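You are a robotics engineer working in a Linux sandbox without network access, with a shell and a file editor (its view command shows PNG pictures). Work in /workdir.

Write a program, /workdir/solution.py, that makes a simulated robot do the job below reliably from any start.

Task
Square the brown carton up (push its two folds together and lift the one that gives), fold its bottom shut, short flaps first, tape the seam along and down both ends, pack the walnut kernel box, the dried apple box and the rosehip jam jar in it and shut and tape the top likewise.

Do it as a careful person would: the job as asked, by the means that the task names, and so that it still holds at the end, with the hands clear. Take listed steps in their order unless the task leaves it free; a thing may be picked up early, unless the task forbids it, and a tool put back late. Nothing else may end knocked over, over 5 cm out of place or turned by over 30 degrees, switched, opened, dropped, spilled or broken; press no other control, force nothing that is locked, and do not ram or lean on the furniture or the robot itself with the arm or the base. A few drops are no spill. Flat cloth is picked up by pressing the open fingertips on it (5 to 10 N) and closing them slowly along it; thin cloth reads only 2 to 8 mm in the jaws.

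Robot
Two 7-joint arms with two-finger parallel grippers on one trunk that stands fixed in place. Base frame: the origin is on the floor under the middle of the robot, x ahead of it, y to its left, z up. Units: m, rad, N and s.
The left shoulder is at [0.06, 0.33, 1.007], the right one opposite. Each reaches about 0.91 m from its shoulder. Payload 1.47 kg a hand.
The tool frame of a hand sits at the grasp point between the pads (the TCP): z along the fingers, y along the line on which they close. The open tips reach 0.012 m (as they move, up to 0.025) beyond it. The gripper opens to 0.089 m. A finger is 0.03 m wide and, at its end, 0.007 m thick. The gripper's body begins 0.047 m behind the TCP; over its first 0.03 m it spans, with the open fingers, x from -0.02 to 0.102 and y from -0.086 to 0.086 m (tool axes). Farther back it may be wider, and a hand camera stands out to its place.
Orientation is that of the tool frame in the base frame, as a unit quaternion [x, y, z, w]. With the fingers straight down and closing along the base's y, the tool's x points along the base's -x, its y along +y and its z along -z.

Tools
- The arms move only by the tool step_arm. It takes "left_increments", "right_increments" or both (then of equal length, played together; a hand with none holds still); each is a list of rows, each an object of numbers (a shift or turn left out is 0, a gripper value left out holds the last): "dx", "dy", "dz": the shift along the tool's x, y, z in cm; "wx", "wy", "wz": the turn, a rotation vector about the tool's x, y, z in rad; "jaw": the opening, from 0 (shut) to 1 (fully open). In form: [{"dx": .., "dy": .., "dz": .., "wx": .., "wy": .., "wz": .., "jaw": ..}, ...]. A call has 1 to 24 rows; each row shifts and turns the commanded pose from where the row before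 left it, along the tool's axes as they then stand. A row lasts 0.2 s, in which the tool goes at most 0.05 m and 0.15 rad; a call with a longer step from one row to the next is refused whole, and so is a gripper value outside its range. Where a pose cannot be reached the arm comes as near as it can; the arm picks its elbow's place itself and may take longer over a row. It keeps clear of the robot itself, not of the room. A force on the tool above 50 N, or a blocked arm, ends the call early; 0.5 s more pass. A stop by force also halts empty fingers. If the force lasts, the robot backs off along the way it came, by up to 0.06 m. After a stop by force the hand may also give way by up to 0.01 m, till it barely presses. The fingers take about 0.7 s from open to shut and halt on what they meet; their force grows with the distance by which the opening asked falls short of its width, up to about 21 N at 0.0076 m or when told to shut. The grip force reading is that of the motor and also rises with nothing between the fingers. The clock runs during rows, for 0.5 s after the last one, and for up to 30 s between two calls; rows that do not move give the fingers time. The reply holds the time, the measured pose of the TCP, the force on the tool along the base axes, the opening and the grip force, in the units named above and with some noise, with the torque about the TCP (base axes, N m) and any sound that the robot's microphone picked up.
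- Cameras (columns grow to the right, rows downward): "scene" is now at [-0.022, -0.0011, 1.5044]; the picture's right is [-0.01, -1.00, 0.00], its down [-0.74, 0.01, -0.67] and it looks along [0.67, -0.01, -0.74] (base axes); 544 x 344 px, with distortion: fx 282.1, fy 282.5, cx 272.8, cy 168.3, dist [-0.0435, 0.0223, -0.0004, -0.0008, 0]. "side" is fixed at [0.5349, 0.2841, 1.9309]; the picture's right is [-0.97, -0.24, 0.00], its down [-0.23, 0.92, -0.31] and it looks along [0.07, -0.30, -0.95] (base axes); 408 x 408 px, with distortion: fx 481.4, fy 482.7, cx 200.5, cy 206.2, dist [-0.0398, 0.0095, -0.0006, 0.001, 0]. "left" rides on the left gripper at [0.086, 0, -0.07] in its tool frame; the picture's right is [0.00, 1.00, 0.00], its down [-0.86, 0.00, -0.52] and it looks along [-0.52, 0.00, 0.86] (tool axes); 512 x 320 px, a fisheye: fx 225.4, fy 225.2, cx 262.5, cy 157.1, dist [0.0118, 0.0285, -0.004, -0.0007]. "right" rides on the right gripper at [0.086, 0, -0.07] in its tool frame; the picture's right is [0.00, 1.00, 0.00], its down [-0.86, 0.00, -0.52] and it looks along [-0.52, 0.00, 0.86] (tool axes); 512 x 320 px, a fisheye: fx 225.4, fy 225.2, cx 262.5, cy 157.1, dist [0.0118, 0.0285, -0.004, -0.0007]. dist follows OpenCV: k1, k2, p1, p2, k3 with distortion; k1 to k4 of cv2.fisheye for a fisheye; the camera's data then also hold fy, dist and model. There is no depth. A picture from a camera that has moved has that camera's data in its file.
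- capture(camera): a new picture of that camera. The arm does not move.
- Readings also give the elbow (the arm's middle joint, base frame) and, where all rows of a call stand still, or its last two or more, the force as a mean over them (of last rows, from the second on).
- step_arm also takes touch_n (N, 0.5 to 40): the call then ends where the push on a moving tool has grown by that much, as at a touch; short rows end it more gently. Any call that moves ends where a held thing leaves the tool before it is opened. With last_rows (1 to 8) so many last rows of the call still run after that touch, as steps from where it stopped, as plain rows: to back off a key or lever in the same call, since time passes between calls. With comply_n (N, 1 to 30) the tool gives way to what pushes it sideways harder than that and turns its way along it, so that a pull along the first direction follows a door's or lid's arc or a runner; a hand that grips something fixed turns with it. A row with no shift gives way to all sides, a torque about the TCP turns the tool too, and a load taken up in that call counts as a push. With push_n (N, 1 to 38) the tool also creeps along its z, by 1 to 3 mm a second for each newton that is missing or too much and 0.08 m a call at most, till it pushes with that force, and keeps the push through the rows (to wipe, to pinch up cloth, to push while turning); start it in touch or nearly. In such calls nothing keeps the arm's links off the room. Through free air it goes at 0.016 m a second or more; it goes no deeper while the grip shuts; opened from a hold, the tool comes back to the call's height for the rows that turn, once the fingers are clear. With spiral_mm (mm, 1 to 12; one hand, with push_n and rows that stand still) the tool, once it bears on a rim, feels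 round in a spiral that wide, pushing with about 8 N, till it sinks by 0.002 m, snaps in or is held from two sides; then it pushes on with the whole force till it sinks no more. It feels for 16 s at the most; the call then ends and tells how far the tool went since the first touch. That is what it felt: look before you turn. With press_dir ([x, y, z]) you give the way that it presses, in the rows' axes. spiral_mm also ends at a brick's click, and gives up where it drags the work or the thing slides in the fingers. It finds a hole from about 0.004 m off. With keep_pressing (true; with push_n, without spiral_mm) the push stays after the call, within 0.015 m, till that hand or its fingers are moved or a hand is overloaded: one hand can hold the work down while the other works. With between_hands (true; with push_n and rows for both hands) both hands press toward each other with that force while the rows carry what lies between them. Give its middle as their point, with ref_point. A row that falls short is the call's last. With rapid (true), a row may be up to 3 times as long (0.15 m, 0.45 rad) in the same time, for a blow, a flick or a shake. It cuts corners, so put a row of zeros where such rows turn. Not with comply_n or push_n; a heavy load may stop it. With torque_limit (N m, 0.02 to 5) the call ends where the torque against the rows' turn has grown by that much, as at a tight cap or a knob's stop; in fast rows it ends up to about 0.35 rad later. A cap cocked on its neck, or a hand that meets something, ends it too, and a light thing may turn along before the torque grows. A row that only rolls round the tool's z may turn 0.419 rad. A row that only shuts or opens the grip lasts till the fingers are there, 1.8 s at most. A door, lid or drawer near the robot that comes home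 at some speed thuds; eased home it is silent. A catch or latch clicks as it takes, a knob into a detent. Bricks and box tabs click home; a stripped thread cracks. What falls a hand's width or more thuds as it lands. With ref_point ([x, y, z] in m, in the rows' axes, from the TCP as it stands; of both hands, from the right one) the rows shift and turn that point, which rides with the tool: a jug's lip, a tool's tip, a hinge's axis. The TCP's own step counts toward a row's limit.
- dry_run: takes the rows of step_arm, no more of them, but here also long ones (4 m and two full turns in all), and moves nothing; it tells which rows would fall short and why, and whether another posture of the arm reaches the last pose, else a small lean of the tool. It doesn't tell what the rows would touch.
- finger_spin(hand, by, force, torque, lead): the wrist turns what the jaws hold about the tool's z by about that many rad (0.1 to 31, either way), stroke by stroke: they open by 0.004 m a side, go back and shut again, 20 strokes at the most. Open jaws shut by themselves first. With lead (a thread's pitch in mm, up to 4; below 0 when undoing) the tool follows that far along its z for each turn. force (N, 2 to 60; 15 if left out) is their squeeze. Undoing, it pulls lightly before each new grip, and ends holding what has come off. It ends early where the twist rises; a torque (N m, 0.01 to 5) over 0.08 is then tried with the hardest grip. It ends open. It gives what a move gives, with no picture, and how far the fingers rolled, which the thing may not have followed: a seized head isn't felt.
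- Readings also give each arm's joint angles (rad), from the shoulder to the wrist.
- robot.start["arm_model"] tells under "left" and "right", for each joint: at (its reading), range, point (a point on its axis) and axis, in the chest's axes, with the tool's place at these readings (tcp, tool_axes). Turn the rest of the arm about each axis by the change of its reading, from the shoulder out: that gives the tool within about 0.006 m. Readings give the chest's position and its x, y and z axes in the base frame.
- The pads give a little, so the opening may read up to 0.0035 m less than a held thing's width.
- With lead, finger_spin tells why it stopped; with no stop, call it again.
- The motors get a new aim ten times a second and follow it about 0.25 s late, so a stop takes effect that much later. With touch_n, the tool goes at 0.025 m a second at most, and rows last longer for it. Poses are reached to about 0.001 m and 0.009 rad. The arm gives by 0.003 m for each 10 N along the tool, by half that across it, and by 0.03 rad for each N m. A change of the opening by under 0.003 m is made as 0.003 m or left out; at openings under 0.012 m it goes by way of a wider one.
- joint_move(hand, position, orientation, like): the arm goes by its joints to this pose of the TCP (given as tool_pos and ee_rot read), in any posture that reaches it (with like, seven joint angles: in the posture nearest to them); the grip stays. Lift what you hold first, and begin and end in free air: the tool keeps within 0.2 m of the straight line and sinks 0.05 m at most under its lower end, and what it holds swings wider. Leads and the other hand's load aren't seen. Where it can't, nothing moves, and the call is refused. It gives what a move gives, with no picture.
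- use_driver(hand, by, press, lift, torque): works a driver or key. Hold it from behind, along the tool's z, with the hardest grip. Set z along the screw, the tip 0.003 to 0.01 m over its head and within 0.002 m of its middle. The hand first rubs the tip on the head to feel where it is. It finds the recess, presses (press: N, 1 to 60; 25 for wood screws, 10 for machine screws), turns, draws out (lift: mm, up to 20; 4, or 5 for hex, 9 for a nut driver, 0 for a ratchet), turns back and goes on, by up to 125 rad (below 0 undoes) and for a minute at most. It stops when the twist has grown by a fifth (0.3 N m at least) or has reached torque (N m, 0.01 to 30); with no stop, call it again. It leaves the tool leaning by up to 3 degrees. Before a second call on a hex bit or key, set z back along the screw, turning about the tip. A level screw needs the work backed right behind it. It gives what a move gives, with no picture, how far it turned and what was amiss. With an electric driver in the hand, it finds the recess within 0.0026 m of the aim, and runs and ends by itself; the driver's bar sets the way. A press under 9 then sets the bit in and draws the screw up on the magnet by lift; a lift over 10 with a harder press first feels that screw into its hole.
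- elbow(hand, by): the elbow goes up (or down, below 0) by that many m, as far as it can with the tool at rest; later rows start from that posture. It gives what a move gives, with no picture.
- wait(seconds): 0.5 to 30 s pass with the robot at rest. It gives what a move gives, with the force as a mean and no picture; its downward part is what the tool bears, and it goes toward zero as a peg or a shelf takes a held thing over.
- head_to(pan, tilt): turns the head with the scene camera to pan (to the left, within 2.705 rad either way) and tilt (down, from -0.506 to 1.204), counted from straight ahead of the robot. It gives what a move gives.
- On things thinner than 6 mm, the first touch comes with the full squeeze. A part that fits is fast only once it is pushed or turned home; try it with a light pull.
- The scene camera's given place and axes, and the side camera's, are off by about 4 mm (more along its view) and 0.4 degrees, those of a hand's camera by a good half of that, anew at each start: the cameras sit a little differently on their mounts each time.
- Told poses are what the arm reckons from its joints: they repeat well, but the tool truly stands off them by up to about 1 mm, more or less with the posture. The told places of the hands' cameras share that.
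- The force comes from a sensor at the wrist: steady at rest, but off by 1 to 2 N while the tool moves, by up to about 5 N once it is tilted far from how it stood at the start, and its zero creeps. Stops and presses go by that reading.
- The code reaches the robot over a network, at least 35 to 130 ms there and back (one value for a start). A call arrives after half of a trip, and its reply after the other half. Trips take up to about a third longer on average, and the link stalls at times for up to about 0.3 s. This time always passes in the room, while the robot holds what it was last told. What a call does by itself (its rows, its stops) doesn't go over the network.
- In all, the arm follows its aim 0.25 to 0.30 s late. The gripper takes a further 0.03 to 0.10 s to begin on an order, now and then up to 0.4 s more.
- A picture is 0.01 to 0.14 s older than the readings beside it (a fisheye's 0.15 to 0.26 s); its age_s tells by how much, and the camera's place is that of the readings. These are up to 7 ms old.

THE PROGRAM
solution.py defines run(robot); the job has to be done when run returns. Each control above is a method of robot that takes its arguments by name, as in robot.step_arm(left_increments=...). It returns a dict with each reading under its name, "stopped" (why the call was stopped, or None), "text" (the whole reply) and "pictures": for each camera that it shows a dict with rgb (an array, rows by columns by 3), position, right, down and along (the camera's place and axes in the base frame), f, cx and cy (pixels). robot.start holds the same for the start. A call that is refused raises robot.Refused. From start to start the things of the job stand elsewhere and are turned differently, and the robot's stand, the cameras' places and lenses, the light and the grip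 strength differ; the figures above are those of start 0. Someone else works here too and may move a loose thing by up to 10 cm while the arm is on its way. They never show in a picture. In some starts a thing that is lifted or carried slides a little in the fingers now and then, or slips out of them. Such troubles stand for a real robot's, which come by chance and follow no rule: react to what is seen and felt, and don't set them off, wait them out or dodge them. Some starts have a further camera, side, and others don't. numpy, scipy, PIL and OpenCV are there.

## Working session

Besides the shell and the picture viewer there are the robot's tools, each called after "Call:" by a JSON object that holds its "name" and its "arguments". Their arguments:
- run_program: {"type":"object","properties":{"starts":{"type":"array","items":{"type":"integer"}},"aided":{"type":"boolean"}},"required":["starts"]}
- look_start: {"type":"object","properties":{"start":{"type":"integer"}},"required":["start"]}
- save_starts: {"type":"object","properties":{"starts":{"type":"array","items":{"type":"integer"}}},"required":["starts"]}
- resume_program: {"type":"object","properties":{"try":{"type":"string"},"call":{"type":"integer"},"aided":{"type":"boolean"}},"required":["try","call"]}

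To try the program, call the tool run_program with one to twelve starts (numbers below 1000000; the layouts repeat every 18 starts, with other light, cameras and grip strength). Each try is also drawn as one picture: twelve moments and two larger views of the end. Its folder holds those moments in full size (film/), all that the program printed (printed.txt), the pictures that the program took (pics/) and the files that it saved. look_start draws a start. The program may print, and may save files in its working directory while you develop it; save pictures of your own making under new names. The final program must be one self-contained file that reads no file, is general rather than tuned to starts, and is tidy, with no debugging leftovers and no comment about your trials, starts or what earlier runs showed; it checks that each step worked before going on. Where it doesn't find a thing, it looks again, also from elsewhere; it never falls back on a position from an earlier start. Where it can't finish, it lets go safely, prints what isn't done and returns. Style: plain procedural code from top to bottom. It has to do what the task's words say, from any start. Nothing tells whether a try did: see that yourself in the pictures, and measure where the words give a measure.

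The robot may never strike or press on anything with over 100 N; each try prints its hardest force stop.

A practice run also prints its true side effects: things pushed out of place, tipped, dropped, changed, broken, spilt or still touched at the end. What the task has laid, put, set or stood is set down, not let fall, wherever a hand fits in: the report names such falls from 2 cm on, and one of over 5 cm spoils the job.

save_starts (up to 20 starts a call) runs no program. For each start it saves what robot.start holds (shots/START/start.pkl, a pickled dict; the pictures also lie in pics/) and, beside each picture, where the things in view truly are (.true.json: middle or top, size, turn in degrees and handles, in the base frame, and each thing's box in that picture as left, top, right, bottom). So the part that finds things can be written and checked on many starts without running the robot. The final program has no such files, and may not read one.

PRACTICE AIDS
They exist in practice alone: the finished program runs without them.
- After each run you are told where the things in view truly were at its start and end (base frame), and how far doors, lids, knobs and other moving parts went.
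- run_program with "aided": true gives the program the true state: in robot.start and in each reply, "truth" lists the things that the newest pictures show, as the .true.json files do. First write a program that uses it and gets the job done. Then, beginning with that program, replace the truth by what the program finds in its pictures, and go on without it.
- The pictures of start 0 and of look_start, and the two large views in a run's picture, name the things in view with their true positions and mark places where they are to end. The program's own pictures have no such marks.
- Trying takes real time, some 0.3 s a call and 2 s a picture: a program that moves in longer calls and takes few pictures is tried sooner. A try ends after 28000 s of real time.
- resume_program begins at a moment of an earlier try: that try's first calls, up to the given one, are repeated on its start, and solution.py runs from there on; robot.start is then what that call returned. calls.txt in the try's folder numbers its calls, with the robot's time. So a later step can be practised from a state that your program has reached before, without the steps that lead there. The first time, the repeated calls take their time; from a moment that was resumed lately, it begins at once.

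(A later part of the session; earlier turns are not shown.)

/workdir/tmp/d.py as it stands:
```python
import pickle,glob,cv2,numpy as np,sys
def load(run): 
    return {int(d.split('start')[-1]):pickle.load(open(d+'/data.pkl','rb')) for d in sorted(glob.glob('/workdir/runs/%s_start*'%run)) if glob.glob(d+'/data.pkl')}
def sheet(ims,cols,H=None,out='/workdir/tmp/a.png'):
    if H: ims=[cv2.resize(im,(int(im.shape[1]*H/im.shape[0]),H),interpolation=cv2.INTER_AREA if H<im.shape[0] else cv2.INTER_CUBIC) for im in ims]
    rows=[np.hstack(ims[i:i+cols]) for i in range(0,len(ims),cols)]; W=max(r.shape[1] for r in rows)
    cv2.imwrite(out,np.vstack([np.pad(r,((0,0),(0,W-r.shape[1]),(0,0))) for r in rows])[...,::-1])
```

```bash
cd /workdir; cat src/c_job.py | sed -n 431,900p
```

```text
    if slid():
        bear((-end, -0.015, 0, 114, 5.5))
    go('right', poses((-end, -0.003, 10, 112, 4), (-end, face, 30, 98, 1.5), (-end, face + 0.004, 55, 85, 0),
                      (-0.098, face + 0.007, 90, 80, 0), (-0.093, face + 0.005, 90, 80, 0)), step=0.003, swing=0.06, rest=2)
    quiet('corner', force_on('right') - zero, reading('right', 'width'))
    for along, slope in ((-0.092, 80), (-0.045, 85), (-0.005, 90)):
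        bear((along, face, 90, slope, 9), 0.008)
    shift('left', 0.025 * Z, step=0.02)
    go('left', shifted(steadying(top, heading), 0.015 * Z + 0.02 * ey), step=0.02, jaw=0)
    hold_down(top, heading)
    for along, slope in ((0.04, 80), (0.085, 60)):
        bear((along, face, 90, slope, 8), 0.008)
    if slid():
        top[2] = level
        bear((0.085, face, 90, 60, 8))
    go('right', poses((end, face, 90, 55, 6.5), (end + 0.004, face, 125, 48, 4), (end + 0.006, face, 160, 38, 2),
                      (end + 0.008, -0.004, 180, 32, 0), (end + 0.012, -0.012, 180, 32, 0)), step=0.005, rest=4)
    quiet('corner', force_on('right') - zero, reading('right', 'width'))
    zero = force_on('right')
    heard.clear()
    for height in (-0.012, -0.035, tail):
        bear((end, height, 180, 32, 5.5))
    go('right', poses((end + 0.008, tail, 180, 32, 0)), step=0.006)
    go('right', poses(*[(end + away, tail, 180, slope, 0) for away, slope in ((0.014, 44), (0.03, 60), (0.06, 70), (0.105, 70))]),
       step=0.012, rest=1)
    go('left', [shifted(aim['left'], 0.04 * Z), shifted(aim['left'], 0.13 * Z + 0.15 * Y)])
    return poses((end + 0.06, 0.03, 180, 75, 0), (end - 0.02, 0.05, 180, 75, 0))


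def well_taped(height):
    """Looks whether the tape lies along the seam and down both ends."""
    top, heading = top_of(height)
    ex, ey = axes(heading)
    enter('right', [(top - 0.11 * ey + 0.09 * Z, tool(-Z + 0.2 * X, -ey))])
    go('right', aim['right'], jaw=FULL_JAW, rest=3)
    enter('left', [(top + 0.2 * ey + 0.06 * Z, tool(pointing(heading - 90, 15), Z))])
    go('left', aim['left'], jaw=FULL_JAW, rest=3)
    pictures = look(*HANDS)
    sight(CARTON, taped_shape(height), pictures, 0.03)
    top, heading = top_of(height)
    ex, ey = axes(heading)
    spots = vec((0.01, 0), (0.045, 0), (0.08, 0), (0.102, 0.014), (0.102, 0.024), (0.102, 0.034), (0.102, 0.042))
    return all(taped(picture, top + spots @ vec(outward, -Z), ex) for picture, outward in zip(pictures, (ey, -ey)))


def hold_again(height):
    aside = steadying(*top_of(height))
    enter('left', [shifted(aside, 0.1 * Z + 0.08 * Y), aside])
    sight(CARTON, taped_shape(height), look('left'))
    hold_down(*top_of(height))


def run_tape(height, again):
    if 'right' in laden:
        lay_gun_back()
    take_gun()
    way = raising(*seen[GUN])
    go('right', way + [shifted(way[-1], 0.015 * Z)], step=0.02, swing=0.1)
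    gun_seat(0.014)
    sight(CARTON, taped_shape(height) if again else standing_shape(height, (90, 90, 90, 90)), look('left'), 0.03)
    return tape_seam(*top_of(height))


def tape(height):
    """Tapes the seam that the left hand holds shut, and once more if the tape has a gap."""
    for again in (False, True, True):
        way_out = attempt(['right'], run_tape, height, again)
        try:
            go('right', way_out)
        except GiveUp:
            withdraw('right')
        attempt(['right'], lay_gun_back)
        if attempt(HANDS, well_taped, height):
            return
        print('Taping again, because the tape has a gap.')
        rise('right')
        attempt(['left'], hold_again, height)
    raise GiveUp('the tape does not lie along the seam and down both ends')


# ---------------------------------------------------------------- turning the carton over

def turn_over():
    """Takes the carton between the hands by its ends and rolls it over on the right fingertips, on to the work spot."""
    place, heading = seen[CARTON]
    spot, spot_heading = SPOT, SPOT_HEADING
    depth, opening = 0.05, 0.07
    start, high, end = place + (BOTTOM_UP - depth) * Z, spot + 0.165 * Z, spot + (depth - 0.002) * Z

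    def left(middle, heading, away, angle):
        ey = axes(heading)[1]
        return placed(middle + (LENGTH / 2 + away) * ey, tool(-ey, turn(ey, angle) @ Z), tip_reach(opening) * Z)

    def right(middle, heading, away, down):
        ey = axes(heading)[1]
        return placed(middle - (LENGTH / 2 + away) * ey, tool(pointing(heading, down) + 0.565 * ey, -ey), TIP - 0.015 * X)

    squeeze = -0.0005
    ways = [[left(start + 0.15 * Z, heading, 0.04, way), left(start, heading, 0.025, way), left(start, heading, squeeze, way)]
            + [left(high, spot_heading, squeeze, way * part) for part in (1, 0.75, 0.5, 0.25, 0)]
            + [left(end, spot_heading, squeeze, 0)] for way in (180, -180)]
    lefts = ways[enter('left', *ways)]
    ways = [[right(start + 0.13 * Z - 0.05 * axes(heading)[0], heading, 0.025, down), right(start, heading, 0.025, down),
             right(start, heading, squeeze, down)] + [right(high, spot_heading, squeeze, down)] * 5
            + [right(end, spot_heading, squeeze, down)] for down in (47, 33)]
    rights = ways[enter('right', *ways)]
    move(lefts[1], rights[1], left_jaw=opening, right_jaw=0, rest=3)
    confirm(CARTON, taped_shape(BOTTOM_UP), *HANDS)
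    zero = force_on('right')
    move(lefts[2], rights[2], step=0.005, rest=3)
    quiet('squeeze', force_on('right') - zero)
    ey = axes(heading)[1]
    for _ in range(5):
        missing = 5 + (force_on('right') - zero) @ ey
        if missing < 1:
            break
        rights = [shifted(pose, 0.001 * missing * ey) for pose in rights]
        go('right', rights[2], step=0.003, rest=3)
        quiet('squeeze', force_on('right') - zero)
    else:
        raise GiveUp('the carton is not between the hands')
    laden.update(left=CARTON, right=CARTON)
    move(lefts[3:8], rights[3:8], step=0.015, swing=0.1)
    move(lefts[8], rights[8], step=0.012, rest=2)
    laden.clear()
    ey = axes(spot_heading)[1]
    move(shifted(lefts[8], 0.02 * ey), shifted(rights[8], -0.03 * ey), step=0.01)
    move(shifted(lefts[8], 0.03 * ey + 0.22 * Z), shifted(rights[8], -0.03 * ey - 0.06 * axes(spot_heading)[0] + 0.2 * Z))
    seen[CARTON] = SPOT, SPOT_HEADING
    if not sight(CARTON, standing_shape(UPRIGHT), look(*HANDS)):
        raise GiveUp('the carton does not stand upright')


# ---------------------------------------------------------------- packing

def splaying(top, heading, angle):
    """The pose in which the right hand has the edge of the near long flap between its fingers."""
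    ex, ey = axes(heading)
    outward = ex * sin(angle) + Z * cos(angle)
    return top - WIDTH / 2 * ex + 0.062 * outward - 0.045 * ey, tool(-outward, -ey)


def hold_open(top, heading):
    """Takes the near long flap, slides the carton toward the left arm and bends that flap outward for good.

    Meanwhile the left hand keeps the carton from tipping by the far flap.
    """
    ex, ey = axes(heading)
    pinch, slid = splaying(top, heading, 0), top + PACKING_SLIDE * ey
    bending = [shifted(splaying(slid, heading, angle), -0.002 * Z) for angle in np.linspace(0, SPLAY_MOST, 10)]
    stays = [(slid + WIDTH / 2 * ex + 0.05 * ey + 0.064 * Z, tool(-Z - 0.2 * ey, side * ey)) for side in (1, -1)]
    stay = stays[enter('left', *[[shifted(stay, 0.12 * Z + 0.03 * ey), stay] for stay in stays])]
    enter('right', [shifted(pinch, 0.12 * Z), pinch] + bending)
    move(aim['left'], shifted(pinch, 0.045 * Z), left_jaw=0.045, right_jaw=0.04, rest=1)
    confirm(CARTON, standing_shape(UPRIGHT), *HANDS)
    go('right', pinch, step=0.015)
    take('right', CARTON, 0.002, 0.007)
    go('right', shifted(splaying(slid, heading, 0), 0.001 * Z), step=0.01)
    go('left', [shifted(stay, 0.05 * Z), stay], step=0.02)
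    take('left', CARTON, 0.002, 0.007)
    go('right', bending, step=0.008, swing=0.08, rest=2)
    go('right', shifted(splaying(slid, heading, SPLAY), -0.003 * Z), step=0.008, swing=0.08, rest=2)
    grip('left', 0.03)
    shift('left', 0.12 * Z)
    seen[CARTON] = slid - UPRIGHT * Z, heading
    confirm(CARTON, standing_shape(UPRIGHT, (SPLAY, 0, 0, 0)), 'left')
    return slid, heading


def let_flap_go(top, heading):
    """Eases the flap back to where it rests, slides the carton back and lets go."""
    ey = axes(heading)[1]
    go('right', splaying(top, heading, SPLAY_REST), step=0.01, swing=0.06)
    shift('right', -PACKING_SLIDE * ey, step=0.008, rest=2)
    seen[CARTON] = top - UPRIGHT * Z - PACKING_SLIDE * ey, heading
    grip('right', 0.03)
    go('right', backed(aim['right'], 0.06), step=0.02)
    rise('right')


def inside(along, height, opening):
    """The pose of the left hand with its fingertips at a height over the carton's bottom."""
    floor, heading = top_of(FLOOR)
    ex, ey = axes(heading)
    point = floor + along * ey - 0.004 * ex
    lean = np.clip((np.linalg.norm((point - arms['left']['points'][1])[:2]) - 0.682) / 0.31, 0, 0.5)
    return placed(point + height * Z, tool(-Z * np.sqrt(1 - lean ** 2) - ey * lean, -ex), tip_reach(opening) * Z)


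def way_in(along, height, opening):
    over = shifted(inside(along, 0.23, opening), 0.04 * axes(seen[CARTON][1])[1])
    return [over, inside(along, 0.12, opening), inside(along, height, opening)]


def pinches(name, place, heading, most_lean):
    """Ways down to one of the goods for the left hand, as nearly upright as the arm reaches it; none if it is too far off."""
    outward = place - arms['left']['points'][1]
    headings = [heading] if GOODS[name][0] > GOODS[name][1] else heading_of(outward) + vec(0, 45, -45)
    for pitch, roll, skew in ((0, 0, 0), (0, 6, 0), (7, 6, 0), (14, 0, 0), (14, 10, 0), (14, 12, 12), (22, 12, 12)):
        ways = []
        for heading in headings:
            off = wrap(heading_of(outward) - heading, 180)
            ahead, aside = axes(heading_of(outward) - off + np.clip(off, -skew, skew))
            fingers = (ahead * sin(pitch) - Z * cos(pitch)) * cos(roll) + aside * np.sign(off) * sin(roll)
            for side in (1, -1):
                rotation = tool(fingers, side * (ahead * cos(pitch) + Z * sin(pitch)))
                pose = placed(place + (GOODS[name][2] - PINCH) * Z, rotation, tip_reach(GOODS[name][1]) * Z)
                ways.append([shifted(pose, 0.2 * Z - 0.03 * unit(outward)), shifted(pose, 0.06 * Z), pose])
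        if pitch <= most_lean and plan('left', ways)[0] > 0.2:
            quiet('pinch', name, pitch, roll, skew)
            return ways
    return []


def room_wanted(name, others):
    """The shift that would leave room for a finger between a box and the other goods."""
    place, heading = seen[name]
    ahead, aside = axes(heading)
    pictures = look('left') if others else []
    for other in others:
        sight(other, good_shape(other), pictures)
        points = seen[other][0] + good_shape(other)['lines'].mean(1) @ turn(Z, seen[other][1]).T - place
        beside = min(points[np.abs(points @ ahead) < 0.03] @ aside, key=abs, default=1)
        gap = abs(beside) - GOODS[name][1] / 2
        quiet('gap', other, gap)
        if gap < 0.028:
            return -np.sign(beside) * (0.043 - gap) * aside
    return 0 * aside


def slanted_way(name, by, height, spot):
    """Begins the way on which the left hand brings a spot of its fingers to one of the goods and draws that along.

    The fingers slant as far as the arm's reach asks. Tells their pose at the thing.
    """
    place = seen[name][0]
    outward = heading_of(place - arms['left']['points'][1])
    for lean in (15, 30, 45):
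        pose = placed(place + height * Z, tool(pointing(outward, 90 - lean), Z), spot)
        way = [shifted(pose, 0.2 * Z - 0.04 * pointing(outward)), shifted(pose, 0.06 * Z), pose, shifted(pose, by)]
        if plan('left', [way])[0] > 0.2:
            break
    enter('left', way)
    go('left', way[1], jaw=FULL_JAW)
    return shifted(pose, confirm(name, good_shape(name), 'left')[0] - place)


def drag(name, by):
    """Draws one of the goods along: the jar between the fingers, a box under the shut fingertips."""
    if name == JAR:
        pinch(name, slanted_way(name, by, GOODS[name][2] - 0.018, 0.012 * Z))
        go('left', [shifted(aim['left'], 0.005 * Z), shifted(aim['left'], by + 0.005 * Z)], step=0.01, rest=2)
        feel('left', -0.007 * Z)
        grip('left', FULL_JAW)
    else:
        touch = shifted(slanted_way(name, by, GOODS[name][2], TIP - 0.015 * X), -0.008 * unit(by))
        grip('left', 0)
        go('left', shifted(touch, 0.012 * Z), step=0.015)
        if not feel('left', -0.026 * Z, 3):
            raise GiveUp('the top of the %s was not felt' % name)
        go('left', [shifted(aim['left'], -0.003 * Z), shifted(aim['left'], by - 0.003 * Z)], step=0.006, rest=2)
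    note('dragged', name, by, force_on('left'))
    seen[name] = seen[name][0] + by, seen[name][1]
    withdraw('left')


def pick_up(name, others, free_spot):
    """Lifts one of the goods by its top. If it is too far off or too close to another, draws it clear first."""
    for _ in range(3):
        place, heading = find(name, good_shape(name), 'left')
        ways = pinches(name, place, heading, 14 if np.linalg.norm(free_spot - place) > 0.04 else 22)
        by = room_wanted(name, others) if ways else free_spot - place
        if not by.any():
            break
        drag(name, by)
    else:
        raise GiveUp('the %s cannot be got at' % name)
    way = ways[enter('left', *ways)]
    go('left', way[1], jaw=GOODS[name][1] + 0.02)
    now, new_heading = confirm(name, good_shape(name), 'left')
    swing = turn(Z, new_heading - heading)
    way = [(now + swing @ (position - place), swing @ rotation) for position, rotation in way]
    go('left', way[1], step=0.015)
    pinch(name, way[2])
    go('left', way[1::-1], step=0.025)


def pinch(name, pose):
    """Lowers the open fingers round one of the goods and takes it."""
    width = GOODS[name][1]
    if feel('left', pose[0] - aim['left'][0]) and aim['left'][0][2] > pose[0][2] + 0.005:
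        raise GiveUp('the fingers met something on their way round the ' + name)
    take('left', name, width - 0.007, width + 0.005)
    confirm(name, good_shape(name), 'left')


def set_down(name, along):
    """Sets the held thing on the carton's bottom. Close over it, the hand may move aside against a short flap."""
    width, height = GOODS[name][1:]
    entry, zero = min(along, 0.01), force_on('left')
    go('left', way_in(entry, height + 0.012, width)[1:], step=0.015)
    go('left', inside(along, height + 0.012, width), step=0.006, rest=2)
    quiet('aside', force_on('left'))
    if np.abs(force_on('left') - zero).max() > 6 or not feel('left', -0.04 * Z, 2.5):
        raise GiveUp('the %s did not come to rest on the bottom' % name)
    quiet('rest', name, pose_of('left')[0][2] - inside(along, height - PINCH, width)[0][2], force_on('left'))
    grip('left', width + 0.009)
    floor, heading = top_of(FLOOR)
    seen[name] = floor + along * axes(heading)[1], heading
    go('left', [inside(along, height + 0.012, width)] + way_in(entry, height + 0.02, width)[::-1], step=0.02)


def along_carton(name):
    """How far to the left of the carton's middle a thing was seen last; None if that was outside it."""
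    ahead, along = np.array(axes(seen[CARTON][1])) @ (seen[name][0] - seen[CARTON][0])
    return along if abs(ahead) < WIDTH / 2 and abs(along) < LENGTH / 2 else None


def look_inside(name):
    """Looks into the carton for a thing, and tells how far to the left of the middle it stands."""
    seen[name] = np.r_[seen[name][0][:2], TABLE + FLOOR], seen[name][1]
    if np.linalg.norm(aim['left'][0] - way_in(0, 0, 0)[0][0]) > 0.05:
        enter('left', way_in(0, 0.02, 0))
    go('left', way_in(0, 0, 0)[0], jaw=GOODS[name][1] + 0.018, rest=2)
    pictures = look('left')
    sight(CARTON, standing_shape(UPRIGHT, (SPLAY, 0, 0, 0)), pictures, 0.03)
    if not sight(name, good_shape(name), pictures, 0.08, 90) or along_carton(name) is None:
        park('left')
        sight(name, good_shape(name), look('scene'), 0.3, 90)
        raise GiveUp('the %s is not seen in the carton' % name)
    return along_carton(name)


def push_to_end(name, side):
    """Slides a box along the carton's bottom to an end with the shut fingers."""
    length, width, height = GOODS[name]
    behind = along_carton(name) - side * (width / 2 + 0.022 - 0.004 * side + 0.015 * abs(sin(seen[name][1] - seen[CARTON][1])))
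    go('left', way_in(behind, height + 0.015, 0)[1:], jaw=0, step=0.02, rest=2)
    if feel('left', inside(behind, 0.019, 0)[0] - aim['left'][0], 3):
        raise GiveUp('the fingers did not get down beside the ' + name)
    go('left', inside(side * (0.089 - width), 0.019, 0), step=0.003, touch=6, rest=2)
    quiet('pushed', name, force_on('left'), np.array(axes(seen[CARTON][1])) @ (tip_of('left') - seen[CARTON][0]))
    seen[name] = seen[CARTON][0] + FLOOR * Z + side * (0.096 - width / 2) * axes(seen[CARTON][1])[1], seen[CARTON][1]
    go('left', [backed(shifted(aim['left'], -side * 0.008 * axes(seen[CARTON][1])[1]), 0.005)] + way_in(0, 0.07, 0)[::-1], step=0.02)


def pack(name, along, others, free_spot):
    """Puts one of the goods into the carton, the jar in the middle and a box at the end to which along points."""
    width, height = GOODS[name][1:]
    side = np.sign(along)
    if along_carton(name) is None:
        pick_up(name, others, free_spot)
        enter('left', way_in(min(along, 0.01), height - PINCH, width))
        set_down(name, along)
    for _ in range(4):
        now = look_inside(name)
        if not side or side * now > 0.058:
            return
        if side * now > 0.006:
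            push_to_end(name, side)
        else:
            way = way_in(now + side * 0.002, height - PINCH - 0.003, width)
            go('left', way[1], jaw=width + 0.014, rest=2)
            pinch(name, way[2])
            set_down(name, along)
    raise GiveUp('the %s did not get to its end of the carton' % name)


def pack_goods():
    free_spot, others = seen['walnut kernel box'][0], list(GOODS)
    top, heading = attempt(HANDS, lambda: hold_open(*top_of(UPRIGHT)))
    for name, along in zip(GOODS, (-0.025, 0.028, 0)):
        others.remove(name)
        attempt(['left'], pack, name, along, others, free_spot)
    let_flap_go(top, heading)


# ---------------------------------------------------------------- the job

def clear_away():
    """Puts back what the hands hold, and takes them clear of the table."""
    for hand in HANDS[::-1]:
        with suppress(GiveUp):
            withdraw(hand)
    with suppress(GiveUp):
        attempt(['right'], lay_gun_back)
    for hand in HANDS:
        with suppress(GiveUp):
            if hand in laden:
                let_go(hand)
            rise(hand)


def run(robot):
    link.update(robot=robot, reply=robot.start)
    read_arms(robot.start)
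    aim.update({hand: pose_of(hand) for hand in HANDS})
    steps = [('finding the things', lambda: attempt(HANDS, survey)),
             ('squaring the carton', lambda: attempt(HANDS, square_up)),
             ('standing it bottom up', lambda: attempt(HANDS, stand_carton)),
             ('shutting the bottom', lambda: attempt(HANDS, shut_flaps, BOTTOM_UP, 0)),
             ('taping the bottom', lambda: tape(BOTTOM_UP)),
             ('turning the carton over', lambda: attempt(HANDS, turn_over)),
             ('packing the goods', pack_goods),
             ('shutting the top', lambda: attempt(HANDS, shut_flaps, UPRIGHT, SPLAY_REST)),
             ('taping the top', lambda: tape(UPRIGHT))]
    for done, (_, step) in enumerate(steps):
        try:
            step()
        except (GiveUp, robot.Refused) as trouble:
            print('Stopping, because %s. Not done: %s.' % (trouble, ', '.join(words for words, _ in steps[done:])))
            break
    else:
        print('The carton is packed and taped.')
    clear_away()
```

```bash
cd /workdir; cat tmp/p.py; ls runs | tail -12; ls runs/093_start68 runs/093_start68/pics | head -40; cat runs/093_start68/printed.txt | head -30
```

```text
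import sys; sys.path.insert(0,'/workdir/tmp')
from d import *
# usage: p.py RUN START fromN toN H cols [tag]
D=load(sys.argv[1])[int(sys.argv[2])]; a,b,H,cols=map(int,sys.argv[3:7]); tag=sys.argv[7] if len(sys.argv)>7 else ''
ims=[]
for x in D:
    if a<=x['n']<=b and tag in x['tag']:
        for c,p in x['pics'].items():
            im=p['rgb'].copy(); cv2.putText(im,'%d %s %s'%(x['n'],c,x['tag'][-34:]),(3,16),0,0.55,(255,255,0),1); ims.append(im)
sheet(ims,cols,H)
089_start58
090_start62
091_start62
092_start62
093_start67
093_start68
093_start69
093_start70
093_start71
093_start72
093_start73
093_start74
runs/093_start68:
calls.txt
data.pkl
film
film.png
pics
printed.txt
solution.py
trace.txt

runs/093_start68/pics:
000_left.json
000_left.png
000_right.json
000_right.png
000_scene.json
000_scene.png
000_side.json
000_side.png
017_scene.json
017_scene.png
022_right.json
022_right.png
031_left.json
031_left.png
032_right.json
032_right.png
045_right.json
045_right.png
051_left.json
051_left.png
052_right.json
052_right.png
065_right.json
065_right.png
071_left.json
071_left.png
072_right.json
072_right.png
085_right.json
Trying again, because the left fingertips did not get down beside the fold.
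Trying again, because the left fingertips did not get down beside the fold.
Trying again, because the left fingertips did not get down beside the fold.
Stopping, because the left fingertips did not get down beside the fold. Not done: squaring the carton, standing it bottom up, shutting the bottom, taping the bottom, turning the carton over, packing the goods, shutting the top, taping the top.
#83 DONE
```

```bash
cd /workdir; cat src/b_see.py
```

```text
# ---------------------------------------------------------------- pictures

def project(picture, points):
    """The pixels at which points show."""
    x, y, z = [(points - picture['position']) @ picture[axis] for axis in ('right', 'down', 'along')]
    k = picture['dist']
    if picture['model'] == 'fisheye':
        across = np.hypot(x, y) + 1e-9
        angle = np.arctan2(across, z)
        scale = angle * np.polyval([k[3], k[2], k[1], k[0], 1], angle ** 2) / across
    else:
        z = np.maximum(z, 1e-3)
        scale = np.polyval([k[1], k[0], 1], (x * x + y * y) / (z * z)) / z
    return np.stack([picture['cx'] + picture['f'] * x * scale, picture['cy'] + picture['fy'] * y * scale], -1)


def edge_maps(log):
    """For each of twelve directions, how clearly a step of colour or a thin line runs that way through each pixel.

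    Card and wood differ mostly in tint, so that counts most.
    """
    colours = log @ np.array([[2, 2, 2], [-17, 30, -13], [5, 0, -5]], np.float32).T
    columns, rows = np.meshgrid(np.arange(-9, 10), np.arange(-9, 10))
    maps = []
    for angle in range(0, 180, 15):
        along, across = columns * cos(angle) + rows * sin(angle), (rows * cos(angle) - columns * sin(angle)) / 1.5
        bell = np.exp(-(along / 4) ** 2 / 2 - across ** 2 / 2)
        step, line = across * bell, (across ** 2 - np.average(across ** 2, weights=bell)) * bell
        maps.append(np.sqrt(sum((cv2.filter2D(colours, -1, 2 * kernel / np.abs(kernel).sum()) ** 2).sum(-1)
                                for kernel in (step, 1.3 * line))))
    maps = np.dstack(maps)
    nearby = cv2.blur(cv2.dilate(maps.max(-1), np.ones((7, 7))), (7, 7))
    return (maps - maps.mean(-1, keepdims=True)) / (0.6 + 0.6 * nearby[..., None])


def clear_view(picture, pose, width):
    """Which pixels of a hand's camera are not taken up by its fingers, its body or the lens's rim."""
    clear = np.zeros(picture['rgb'].shape[:2], np.uint8)
    cv2.circle(clear, (round(picture['cx']), round(picture['cy'])), round(1.1 * picture['f']), 1, -1)
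    end = tip_reach(width)
    for side in (1, -1):
        for near, far, inner, outer, half in ((end - 0.04, end, width / 2, width / 2 + 0.011, 0.015),
                                              (-0.045, end - 0.04, width / 2, 0.03 + 0.5 * width, 0.018),
                                              (-0.07, -0.047, 0, 0.05 + 0.42 * width, 0.022)):
            corners = vec(*[(x, side * y, z) for x in (-half, half) for y in (inner, outer) for z in (near, far)])
            pixels = project(picture, pose[0] + corners @ pose[1].T)
            cv2.fillConvexPoly(clear, cv2.convexHull(np.round(pixels).astype(np.int32)), 0)
    return cv2.erode(clear, np.ones((9, 9))).astype(np.float32)


def prepared(picture, clear):
    """Adds the picture's edges and, for each of the known colours, how well each pixel matches it."""
    rgb = picture['rgb'].astype(np.float32)
    log = np.log(rgb + 0.05 * np.median(rgb) + 1)
    hue = cv2.GaussianBlur(log[..., :2] - log[..., 1:], (0, 0), 0.7)
    paint = np.dstack([np.exp(-(((hue - colour[:2]) / colour[2:]) ** 2).sum(-1) / 2) for colour in COLOURS.values()])
    clear = clear[..., None]
    return dict(picture, clear=clear, edges=edge_maps(log) * clear, paint=paint.astype(np.float32) * clear)


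def look(*cameras):
    """Fresh pictures from these cameras."""
    hands = {camera: aim[camera] for camera in cameras if camera in HANDS}
    if hands:
        move(**hands, rest=1)
    pictures = []
    for camera in cameras:
        picture = call('capture', camera=camera)['pictures'][camera]
        pictures.append(prepared(picture, clear_view(picture, pose_of(camera), reading(camera, 'width'))
                                 if camera in HANDS else np.ones(picture['rgb'].shape[:2], np.float32)))
    return pictures


def sample(maps, pixels, layers):
    """The values of a stack of maps at pixels, each from its own layer; 0 outside the picture."""
    height, width, depth = maps.shape
    corner = np.floor(pixels).astype(int)
    part = pixels - corner
    within = (corner >= 0).all(-1) & (corner < (width - 1, height - 1)).all(-1)
    index = np.where(within, (corner[..., 1] * width + corner[..., 0]) * depth + layers, 0)
    upper, lower = [maps.take(index + row) * (1 - part[..., 0]) + maps.take(index + row + depth) * part[..., 0]
                    for row in (0, width * depth)]
    return within * (upper * (1 - part[..., 1]) + lower * part[..., 1])


# ---------------------------------------------------------------- shapes

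def pieces(start, end):
    count = max(1, round(np.linalg.norm(end - start) / 0.012))
    points = np.linspace(start, end, count + 1)
    return list(zip(points[:-1], points[1:]))


def ring(middle, radius, count):
    around = np.linspace(0, 360, count + 1)
    return middle + radius * np.stack([cos(around), sin(around), 0 * around], -1)


def circle(middle, radius, count=24):
    points = ring(middle, radius, count)
    return list(zip(points[:-1], points[1:]))


def outline(panel):
    corner, a, b = panel
    return pieces(corner, corner + a) + pieces(corner + b, corner + a + b) \
        + pieces(corner, corner + b) + pieces(corner + a, corner + a + b)


def block(low, high):
    """The top and the four sides of a block, each as a corner and two sides."""
    x, y, z = np.diag(high - low)
    return [(low + z, x, y), (low, x, z), (low + y, x, z), (low, y, z), (low + x, y, z)]


def shape(panels, lines, spots=(), unlike=()):
    """A thing in its own frame: panels that hide what is behind them, short pieces of its edges,
    spots that have a colour and spots beside it that have not."""
    return dict(panels=np.reshape(panels, (-1, 3, 3)), lines=np.reshape(lines, (-1, 2, 3)),
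                spots=np.reshape([spot[0] for spot in [*spots, *unlike]], (-1, 3)),
                colours=np.array([list(COLOURS).index(spot[1]) for spot in [*spots, *unlike]], int),
                signs=np.r_[np.ones(len(spots)), -np.ones(len(unlike))])


def carton_panels(angle, upper, lower):
    """The walls and flaps of the upright carton, from the middle of its walls.

    The angle is that between two walls; upper holds the inward angles of the near, far, left and right flap.
    """
    span = WALL_SPAN * (X * sin(angle) - Y * cos(angle)) + 0.005 * X
    near_right = -span / 2 - (LENGTH + 0.002) / 2 * Y - HEIGHT / 2 * Z
    length = (LENGTH + 0.002) * Y
    walls = [(near_right, length), (near_right + span + length, -length), (near_right + length, span), (near_right + span, -span)]
    panels = []
    for i, ((corner, side), bend) in enumerate(zip(walls, upper)):
        inward, gap, inset = np.cross(unit(side), Z), 0.003 * unit(side), 0.004 * Z * (i > 1)
        panels += [(corner + inset, side, HEIGHT * Z - 2 * inset),
                   (corner + HEIGHT * Z - inset + gap, side - 2 * gap, FLAP * (Z * cos(bend) + inward * sin(bend)))]
        if lower:
            panels.append((corner + inset + gap, side - 2 * gap, -FLAP * Z))
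    return np.array(panels)


def edges_of(panels):
    return [piece for panel in panels for piece in outline(panel)]


def standing_shape(height, flaps=(0, 0, 0, 0)):
    """The carton on the table with its upper creases at this height. What lies deep inside is too dark to count."""
    panels = carton_panels(87, flaps, height > HEIGHT + FLAP / 2)
    panels[:, 0] += (height - HEIGHT / 2) * Z
    dark = vec(0.004 - WIDTH / 2, 0.002 - LENGTH / 2, height - 0.012), (WIDTH - 0.008) * X, (LENGTH - 0.004) * Y
    return shape([*panels, dark], edges_of(panels))


def taped_shape(height):
    """The shut carton without its seam, which the tape hides."""
    thing = standing_shape(height, (90, 90, 90, 90))
    return dict(thing, lines=thing['lines'][np.abs(thing['lines'][..., 0]).max(1) > 0.015])


def lying_shape(angle):
    """The carton lying on a long wall, from the middle of that wall."""
    panels = carton_panels(angle, (0, 0, 0, 0), True) @ turn(Y, -90).T
    panels[:, 0] += (WALL_SPAN * (Z * sin(angle) - Y * cos(angle)) + 0.009 * Z) / 2
    return shape(panels, edges_of(panels))


def good_shape(name):
    length, width, height = GOODS[name]
    if length == width:
        lid = [(point, 'gold') for radius in (0.009, 0.02) for point in ring(height * Z, radius, 8)[1:]]
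        jam = [(point, 'jam') for point in ring(0.03 * Z, width / 2, 8)[1:]]
        return shape(block(vec(-0.017, -0.017, 0), vec(0.017, 0.017, height - 0.002)), circle((height - 0.001) * Z, 0.025), lid + jam,
                     [(point, 'gold') for point in ring(0.055 * Z, 0.042, 18)[1:]])
    colour = 'green' if 'walnut' in name else 'red'
    panels = block(vec(-length / 2, -width / 2, 0), vec(length / 2, width / 2, height))
    rim = [(vec(x * (length / 2 - 0.004), y * (width / 2 - 0.004), height), colour)
           for x in (-1, -0.5, 0, 0.5, 1) for y in (-1, 0, 1) if abs(x) == 1 or y]
    return shape(panels, edges_of(panels),
                 rim + [(corner + i * a + j * b, colour) for corner, a, b in panels[1:] for i in (0.15, 0.85) for j in (0.15, 0.85)])


def gun_shape():
    """The tape gun as it lies, from its grasp point."""
    hub, handle = HUB * (1, -1, -1), block(vec(-0.105, -0.011, -0.016), vec(0.021, 0.011, 0.012))[0]
    return shape([], circle(hub, HUB_RADIUS) + circle(hub, ROLL_RADIUS) + outline(handle),
                 [(point, 'blue') for point in ring(hub, 0.026, 8)[1:]] + [(point, 'orange') for point in ring(hub, 0.046, 8)[1:]]
                 + [(vec(x, 0, 0.012), 'blue') for x in np.linspace(-0.095, 0.01, 12)])


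# ---------------------------------------------------------------- finding things

def unhidden(points, panels, eye):
    """Which points no panel hides from an eye."""
    clear = np.ones(len(points), bool)
    for corner, a, b in panels:
        basis = np.linalg.inv(np.column_stack([a, b, unit(np.cross(a, b))]))
        origin, ends = basis @ (eye - corner), (points - corner) @ basis.T
        through = (origin[2] * ends[:, 2] < 0) & (np.abs(ends[:, 2]) > 0.001)
        hits = origin + (ends - origin) * (origin[2] / (origin[2] - ends[:, 2] + 1e-12))[:, None]
        clear &= ~(through & (hits[:, :2] > 0).all(1) & (hits[:, :2] < 1).all(1))
    return clear


def search(score, start, spans, steps, rounds):
    """The values near start with the best score, from ever finer grids round the best ones so far.

    The score is asked for many rows of values at once, and for the number of the round.
    """
    def grid(spans, steps):
        ranges = [np.arange(-round(span / step), round(span / step) + 1) * step for span, step in zip(spans, steps)]
        return np.stack(np.meshgrid(*ranges), -1).reshape(-1, len(start))

    steps = np.array(steps, float)
    rows = start + grid(spans, steps)
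    for level in range(rounds):
        scores = np.concatenate([score(rows[i:i + 1000], level) for i in range(0, len(rows), 1000)])
        best = rows[np.argsort(-scores)[:60 // (level + 1)]]
        steps = steps / 2
        rows = np.unique((best[:, None] + grid(np.minimum(spans, steps), steps)).reshape(-1, len(start)).round(6), axis=0)
    return best[0]


def drawn(picture, lines):
    """The middles of short lines in a picture, and the numbers of their directions."""
    ends = project(picture, lines)
    way = ends[..., 1, :] - ends[..., 0, :]
    return ends.mean(-2), np.round(np.arctan2(way[..., 1], way[..., 0]) / np.radians(15)).astype(int) % 12


def visible_parts(thing, picture, pose):
    """The pieces of edge that a picture would show of a thing in a pose, none twice, and its spots, their colours and weights."""
    eye = pose[1].T @ (picture['position'] - pose[0])
    lines = thing['lines'][unhidden(thing['lines'].mean(1), thing['panels'], eye)]
    middles, directions = drawn(picture, pose[0] + lines @ pose[1].T)
    same = (np.linalg.norm(middles[:, None] - middles, axis=-1) < picture['f'] / 70) & (np.abs(wrap(directions[:, None] - directions, 12)) < 2)
    kept = []
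    for i in range(len(lines)):
        if not same[i, kept].any():
            kept.append(i)
    shown = unhidden(thing['spots'], thing['panels'], eye)
    signs = thing['signs'][shown]
    return lines[kept], thing['spots'][shown], thing['colours'][shown], signs / max(1, (signs > 0).sum())


def agreement(thing, pictures, poses, guess, step):
    """A function that tells how well the pictures show a thing, for rows of values that poses turns into its poses."""
    pose = [part[0] for part in poses(np.array([guess]))]
    parts = [visible_parts(thing, picture, pose) for picture in pictures]
    blurred = {}

    def score(rows, level):
        positions, rotations = poses(rows)
        total = 0
        for i, (picture, (lines, spots, colours, weights)) in enumerate(zip(pictures, parts)):
            if (i, level) not in blurred:
                distance = np.linalg.norm(pose[0] + lines.mean(1) @ pose[1].T - picture['position'], axis=1).mean()
                spread = max(0.3, 0.5 * step * picture['f'] / distance / 2 ** level)
                edges, paint = [cv2.GaussianBlur(picture[key], (0, 0), spread) for key in ('edges', 'paint')]
                blurred[i, level] = edges * np.hypot(1, spread / 2), paint
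            edges, paint = blurred[i, level]
            ends, dots = [positions[:, None] + points.reshape(-1, 3) @ rotations.transpose(0, 2, 1) for points in (lines, spots)]
            total = total + sample(edges, *drawn(picture, ends.reshape(len(rows), -1, 2, 3))).sum(1) \
                + len(lines) * sample(paint, project(picture, dots), colours) @ weights
        return total

    return score


def quality(thing, pictures, pose):
    """How clearly the pictures show a thing in a pose: its edges count up to about 0.7, its colours up to 1."""
    edges, paint = np.zeros(2), np.zeros(2)
    for picture in pictures:
        lines, spots, colours, weights = visible_parts(thing, picture, pose)
        middles, directions = drawn(picture, pose[0] + lines @ pose[1].T)
        dots = project(picture, pose[0] + spots @ pose[1].T)
        edges += sample(picture['edges'], middles, directions).sum(), sample(picture['clear'], middles, 0).sum()
        paint += sample(picture['paint'], dots, colours) @ weights, sample(picture['clear'], dots, 0) @ (weights * (weights > 0))
    return edges[0] / max(edges[1], 0.1 * len(thing['lines']), 15) + paint[0] / max(paint[1], 0.5)


def fit(thing, pictures, place, heading, reach, swing):
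    """The place and heading near these at which a thing fits the pictures best, and how well it fits there."""
    def poses(rows):
        rotations = Rotation.from_rotvec(np.outer(rows[:, 2], Z), degrees=True).as_matrix()
        return np.c_[rows[:, :2], np.full(len(rows), place[2])], rotations

    size = np.linalg.norm(thing['lines'][..., :2], axis=-1).mean()

    def refined(start, reach, swing, step):
        score = agreement(thing, pictures, poses, start, step)
        return search(score, start, (*np.broadcast_to(reach, 2), swing), (step, step, np.degrees(step / size)), 4)

    fits = []
    for scope in ((0.024, min(swing, 10), 0.008), (reach, swing, 0.012))[:1 + (np.max(reach) > 0.03)]:
        x, y, angle = refined(refined(vec(place[0], place[1], heading), *scope), 0.008, min(swing, 0.4 / size), 0.004)
        fits.append((vec(x, y, place[2]), angle, quality(thing, pictures, (vec(x, y, place[2]), turn(Z, angle)))))
    return fits[-1] if fits[-1][2] > 1.1 * fits[0][2] else fits[0]


def sight(name, thing, pictures, reach=0.12, swing=30):
    """Looks for a thing round where it was seen last. True if it shows; its place is then noted."""
    place, heading, clarity = fit(thing, pictures, *seen[name], reach, swing * (name != JAR))
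    close, far = {CARTON: (0.15, 0.2), GUN: (1.0, 0.48)}.get(name, (0.48, 0.48))
    if clarity > (close if pictures[0]['model'] == 'fisheye' else far):
        seen[name] = place, heading
        return True
    return False


def find(name, thing, hand):
    """Looks at a thing with a hand's camera. If it does not show, searches with the head's camera and looks from elsewhere."""
    top = np.r_[thing['lines'].mean((0, 1))[:2], thing['lines'][..., 2].max()]
    for aside in (0, 0, 0.12, -0.12):
        view_from(hand, seen[name][0] + turn(Z, seen[name][1]) @ top + aside * Y, 0.36 if top[2] < 0.02 else 0.3)
        if sight(name, thing, look(hand), *((0.22, 180) if name == GUN else (0.12 + abs(aside), 40))):
            return seen[name]
        park(hand)
        sight(name, thing, look('scene'), 0.3, {CARTON: 45, GUN: 180}.get(name, 90))
    raise GiveUp('the %s was not found' % name)


def confirm(name, thing, *cameras):
    """Looks again from close by, and tells the thing's place if it is still where the hand is heading."""
    place, heading = seen[name]
    if not sight(name, thing, look(*cameras)) or np.linalg.norm(seen[name][0] - place) > 0.018 or abs(seen[name][1] - heading) > 7:
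        raise GiveUp('the %s is no longer where it was' % name)
    return seen[name]


def survey():
    """Takes the arms out of the way and looks over the table for everything."""
    for hand in HANDS:
        park(hand)
    call('head_to', pan=-0.2, tilt=0.85)
    pictures = look('scene')
    seen.update({CARTON: (vec(0.68, -0.2, TABLE), 0), GUN: (vec(0.68, -0.52, TABLE + 0.032), 0)})
    sight(CARTON, lying_shape(2), pictures, (0.15, 0.25), 40)
    sight(GUN, gun_shape(), pictures, (0.17, 0.25), 60)
    for name in GOODS:
        seen[name] = vec(0.73, 0.15, BOARD), 0
        if not sight(name, good_shape(name), pictures, (0.23, 0.3), 90):
            find(name, good_shape(name), 'left')
            park('left')


def taped(picture, points, across):
    """Whether tape, which is much more orange than the card beside it, lies over all these points."""
    log = np.log(cv2.blur(picture['rgb'].astype(np.float32), (3, 3)) + 3)
    on, beside = [sample(log[..., :1] - log[..., 2:], project(picture, points + side * across[None, None] * vec(1, -1)[:, None, None]), 0)
                  for side in (0.01, 0.05)]
    quiet('tape', on.min(0) - beside.mean(0))
    return (on.min(0) - beside.mean(0)).min() > 0.2


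def gun_in_hand():
    """By its roll: how far the gun has slid in the fingers, in its own axes, and the tilt of the fingers against it."""
    pictures = look('right')
    position, rotation = pose_of('right')

    def tilted(angles):
        return rotation @ Rotation.from_rotvec(np.outer(-angles, Y), degrees=True).as_matrix()

    def about_grasp(rows):
        return position + np.einsum('nij,nj->ni', tilted(rows[:, 3]), HUB + rows[:, :3]), tilted(rows[:, 3])

    def about_hub(rows):
        return position + rows[:, :3] @ rotation.T, tilted(rows[:, 3])

    rims = circle(0 * Z, HUB_RADIUS, 60) + circle(0 * Z, ROLL_RADIUS, 60)
    roll = shape([], rims, [(point, colour) for radius, colour in ((0.031, 'blue'), (0.045, 'orange'))
                            for point in ring(0 * Z, radius, 12)[1:]], [(point, 'blue') for point in ring(0 * Z, 0.045, 24)[1:]])
    start = vec(0.012, 0, 0, 9)
    rough = search(agreement(roll, pictures, about_grasp, start, 0.002), start, (0.028, 0.006, 0, 15), (0.002, 0.002, 1, 1.5), 3)
    start = np.r_[turn(Y, -rough[3]) @ (HUB + rough[:3]), rough[3]]
    best = search(agreement(shape([], rims), pictures, about_hub, start, 0.001), start, (0.004, 0.001, 0.004, 10), (0.001, 0.001, 0.001, 2), 4)
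    clarity = quality(roll, pictures, [part[0] for part in about_hub(best[None])])
    quiet('in hand', turn(Y, best[3]) @ best[:3] - HUB, best[3], clarity)
    if clarity < 0.7:
        raise GiveUp('the tape gun has slid far through the fingers')
    return turn(Y, best[3]) @ best[:3] - HUB, best[3]
```

```bash
cd /workdir; python3 -c "
from PIL import Image
a=[Image.open('runs/093_start68/pics/'+n) for n in ('000_side.png','031_left.png','022_right.png')]
a[0]=a[0].resize((816,816))
a[1]=a[1].resize((768,480)); a[2]=a[2].resize((537,336))
im=Image.new('RGB',(1584,816)); im.paste(a[0],(0,0)); im.paste(a[1],(816,0)); im.paste(a[2],(816,480)); im.save('tmp/a.png')"; grep -h "left tip" runs/093_start*/trace.txt | cut -c1-150; grep -n -A3 "^28 \|^29 " runs/093_start68/trace.txt | cut -c1-300 | head
```

```text
#29 left tip [0.614 -0.0924 0.744]
#29 left tip [0.599 -0.0902 0.745]
#28 left tip [0.609 -0.0827 0.743]
#28 left tip [0.646 -0.0381 0.742]
#28 left tip [0.670 -0.0708 0.744]
#29 left tip [0.609 -0.154 0.744]
#27 left tip [0.668 -0.0229 0.744]
31:28 t45 :1701/attempt:469/square_up:978/push_folds:917/<genexpr>:917 | [0.63, -0.008, 0.771] F[-0.4, -0.3, 0.4] w0.0000 q[-0.2, 1.0, 0.9, 1.6, -1.1, 0.7, 1.2] | [0.636, -0.379, 0.787] F[0.3, -0.1, -0.2] w0.0000 q[-1.0, 0.9, 1.1, 1.9, -1.1, 0.9, 0.6]
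32:29 t46 :1701/attempt:469/square_up:978/push_folds:917/<genexpr>:917 | [0.63, -0.008, 0.771] F[-0.2, -0.5, 0.4] w0.0000 q[-0.2, 1.0, 0.9, 1.6, -1.1, 0.7, 1.2] | [0.636, -0.379, 0.787] F[0.4, -0.4, -0.2] w0.0000 q[-1.0, 0.9, 1.1, 1.9, -1.1, 0.9, 0.6]
33-30 t47 <lambda>:1701/attempt:476/withdraw:461 | [0.617, -0.001, 0.819] F[-0.2, -0.2, 0.1] w0.0000 q[-0.2, 0.9, 0.9, 1.7, -1.0, 0.8, 1.2] | [0.636, -0.379, 0.787] F[0.5, -0.4, 0.0] w0.0000 q[-1.0, 0.9, 1.1, 1.9, -1.1, 0.9, 0.6]
34-31 t49 <lambda>:1701/attempt:476/withdraw:462 | [0.617, -0.001, 1.04] F[0.0, 0.5, 0.0] w0.0000 q[-0.3, 0.7, 1.2, 1.4, -0.7, 1.2, 1.0] | [0.636, -0.379, 0.787] F[0.3, -0.5, -0.3] w0.0000 q[-1.0, 0.9, 1.1, 1.9, -1.1, 0.9, 0.6]
35-32 t50 <lambda>:1701/attempt:476/withdraw:461 | [0.617, -0.001, 1.04] F[0.0, -0.2, 0.2] w0.0000 q[-0.3, 0.7, 1.2, 1.4, -0.7, 1.2, 1.0] | [0.626, -0.375, 0.836] F[0.6, 0.0, -0.8] w0.0000 q[-1.0, 0.8, 1.1, 1.9, -1.0, 0.9, 0.6]
```

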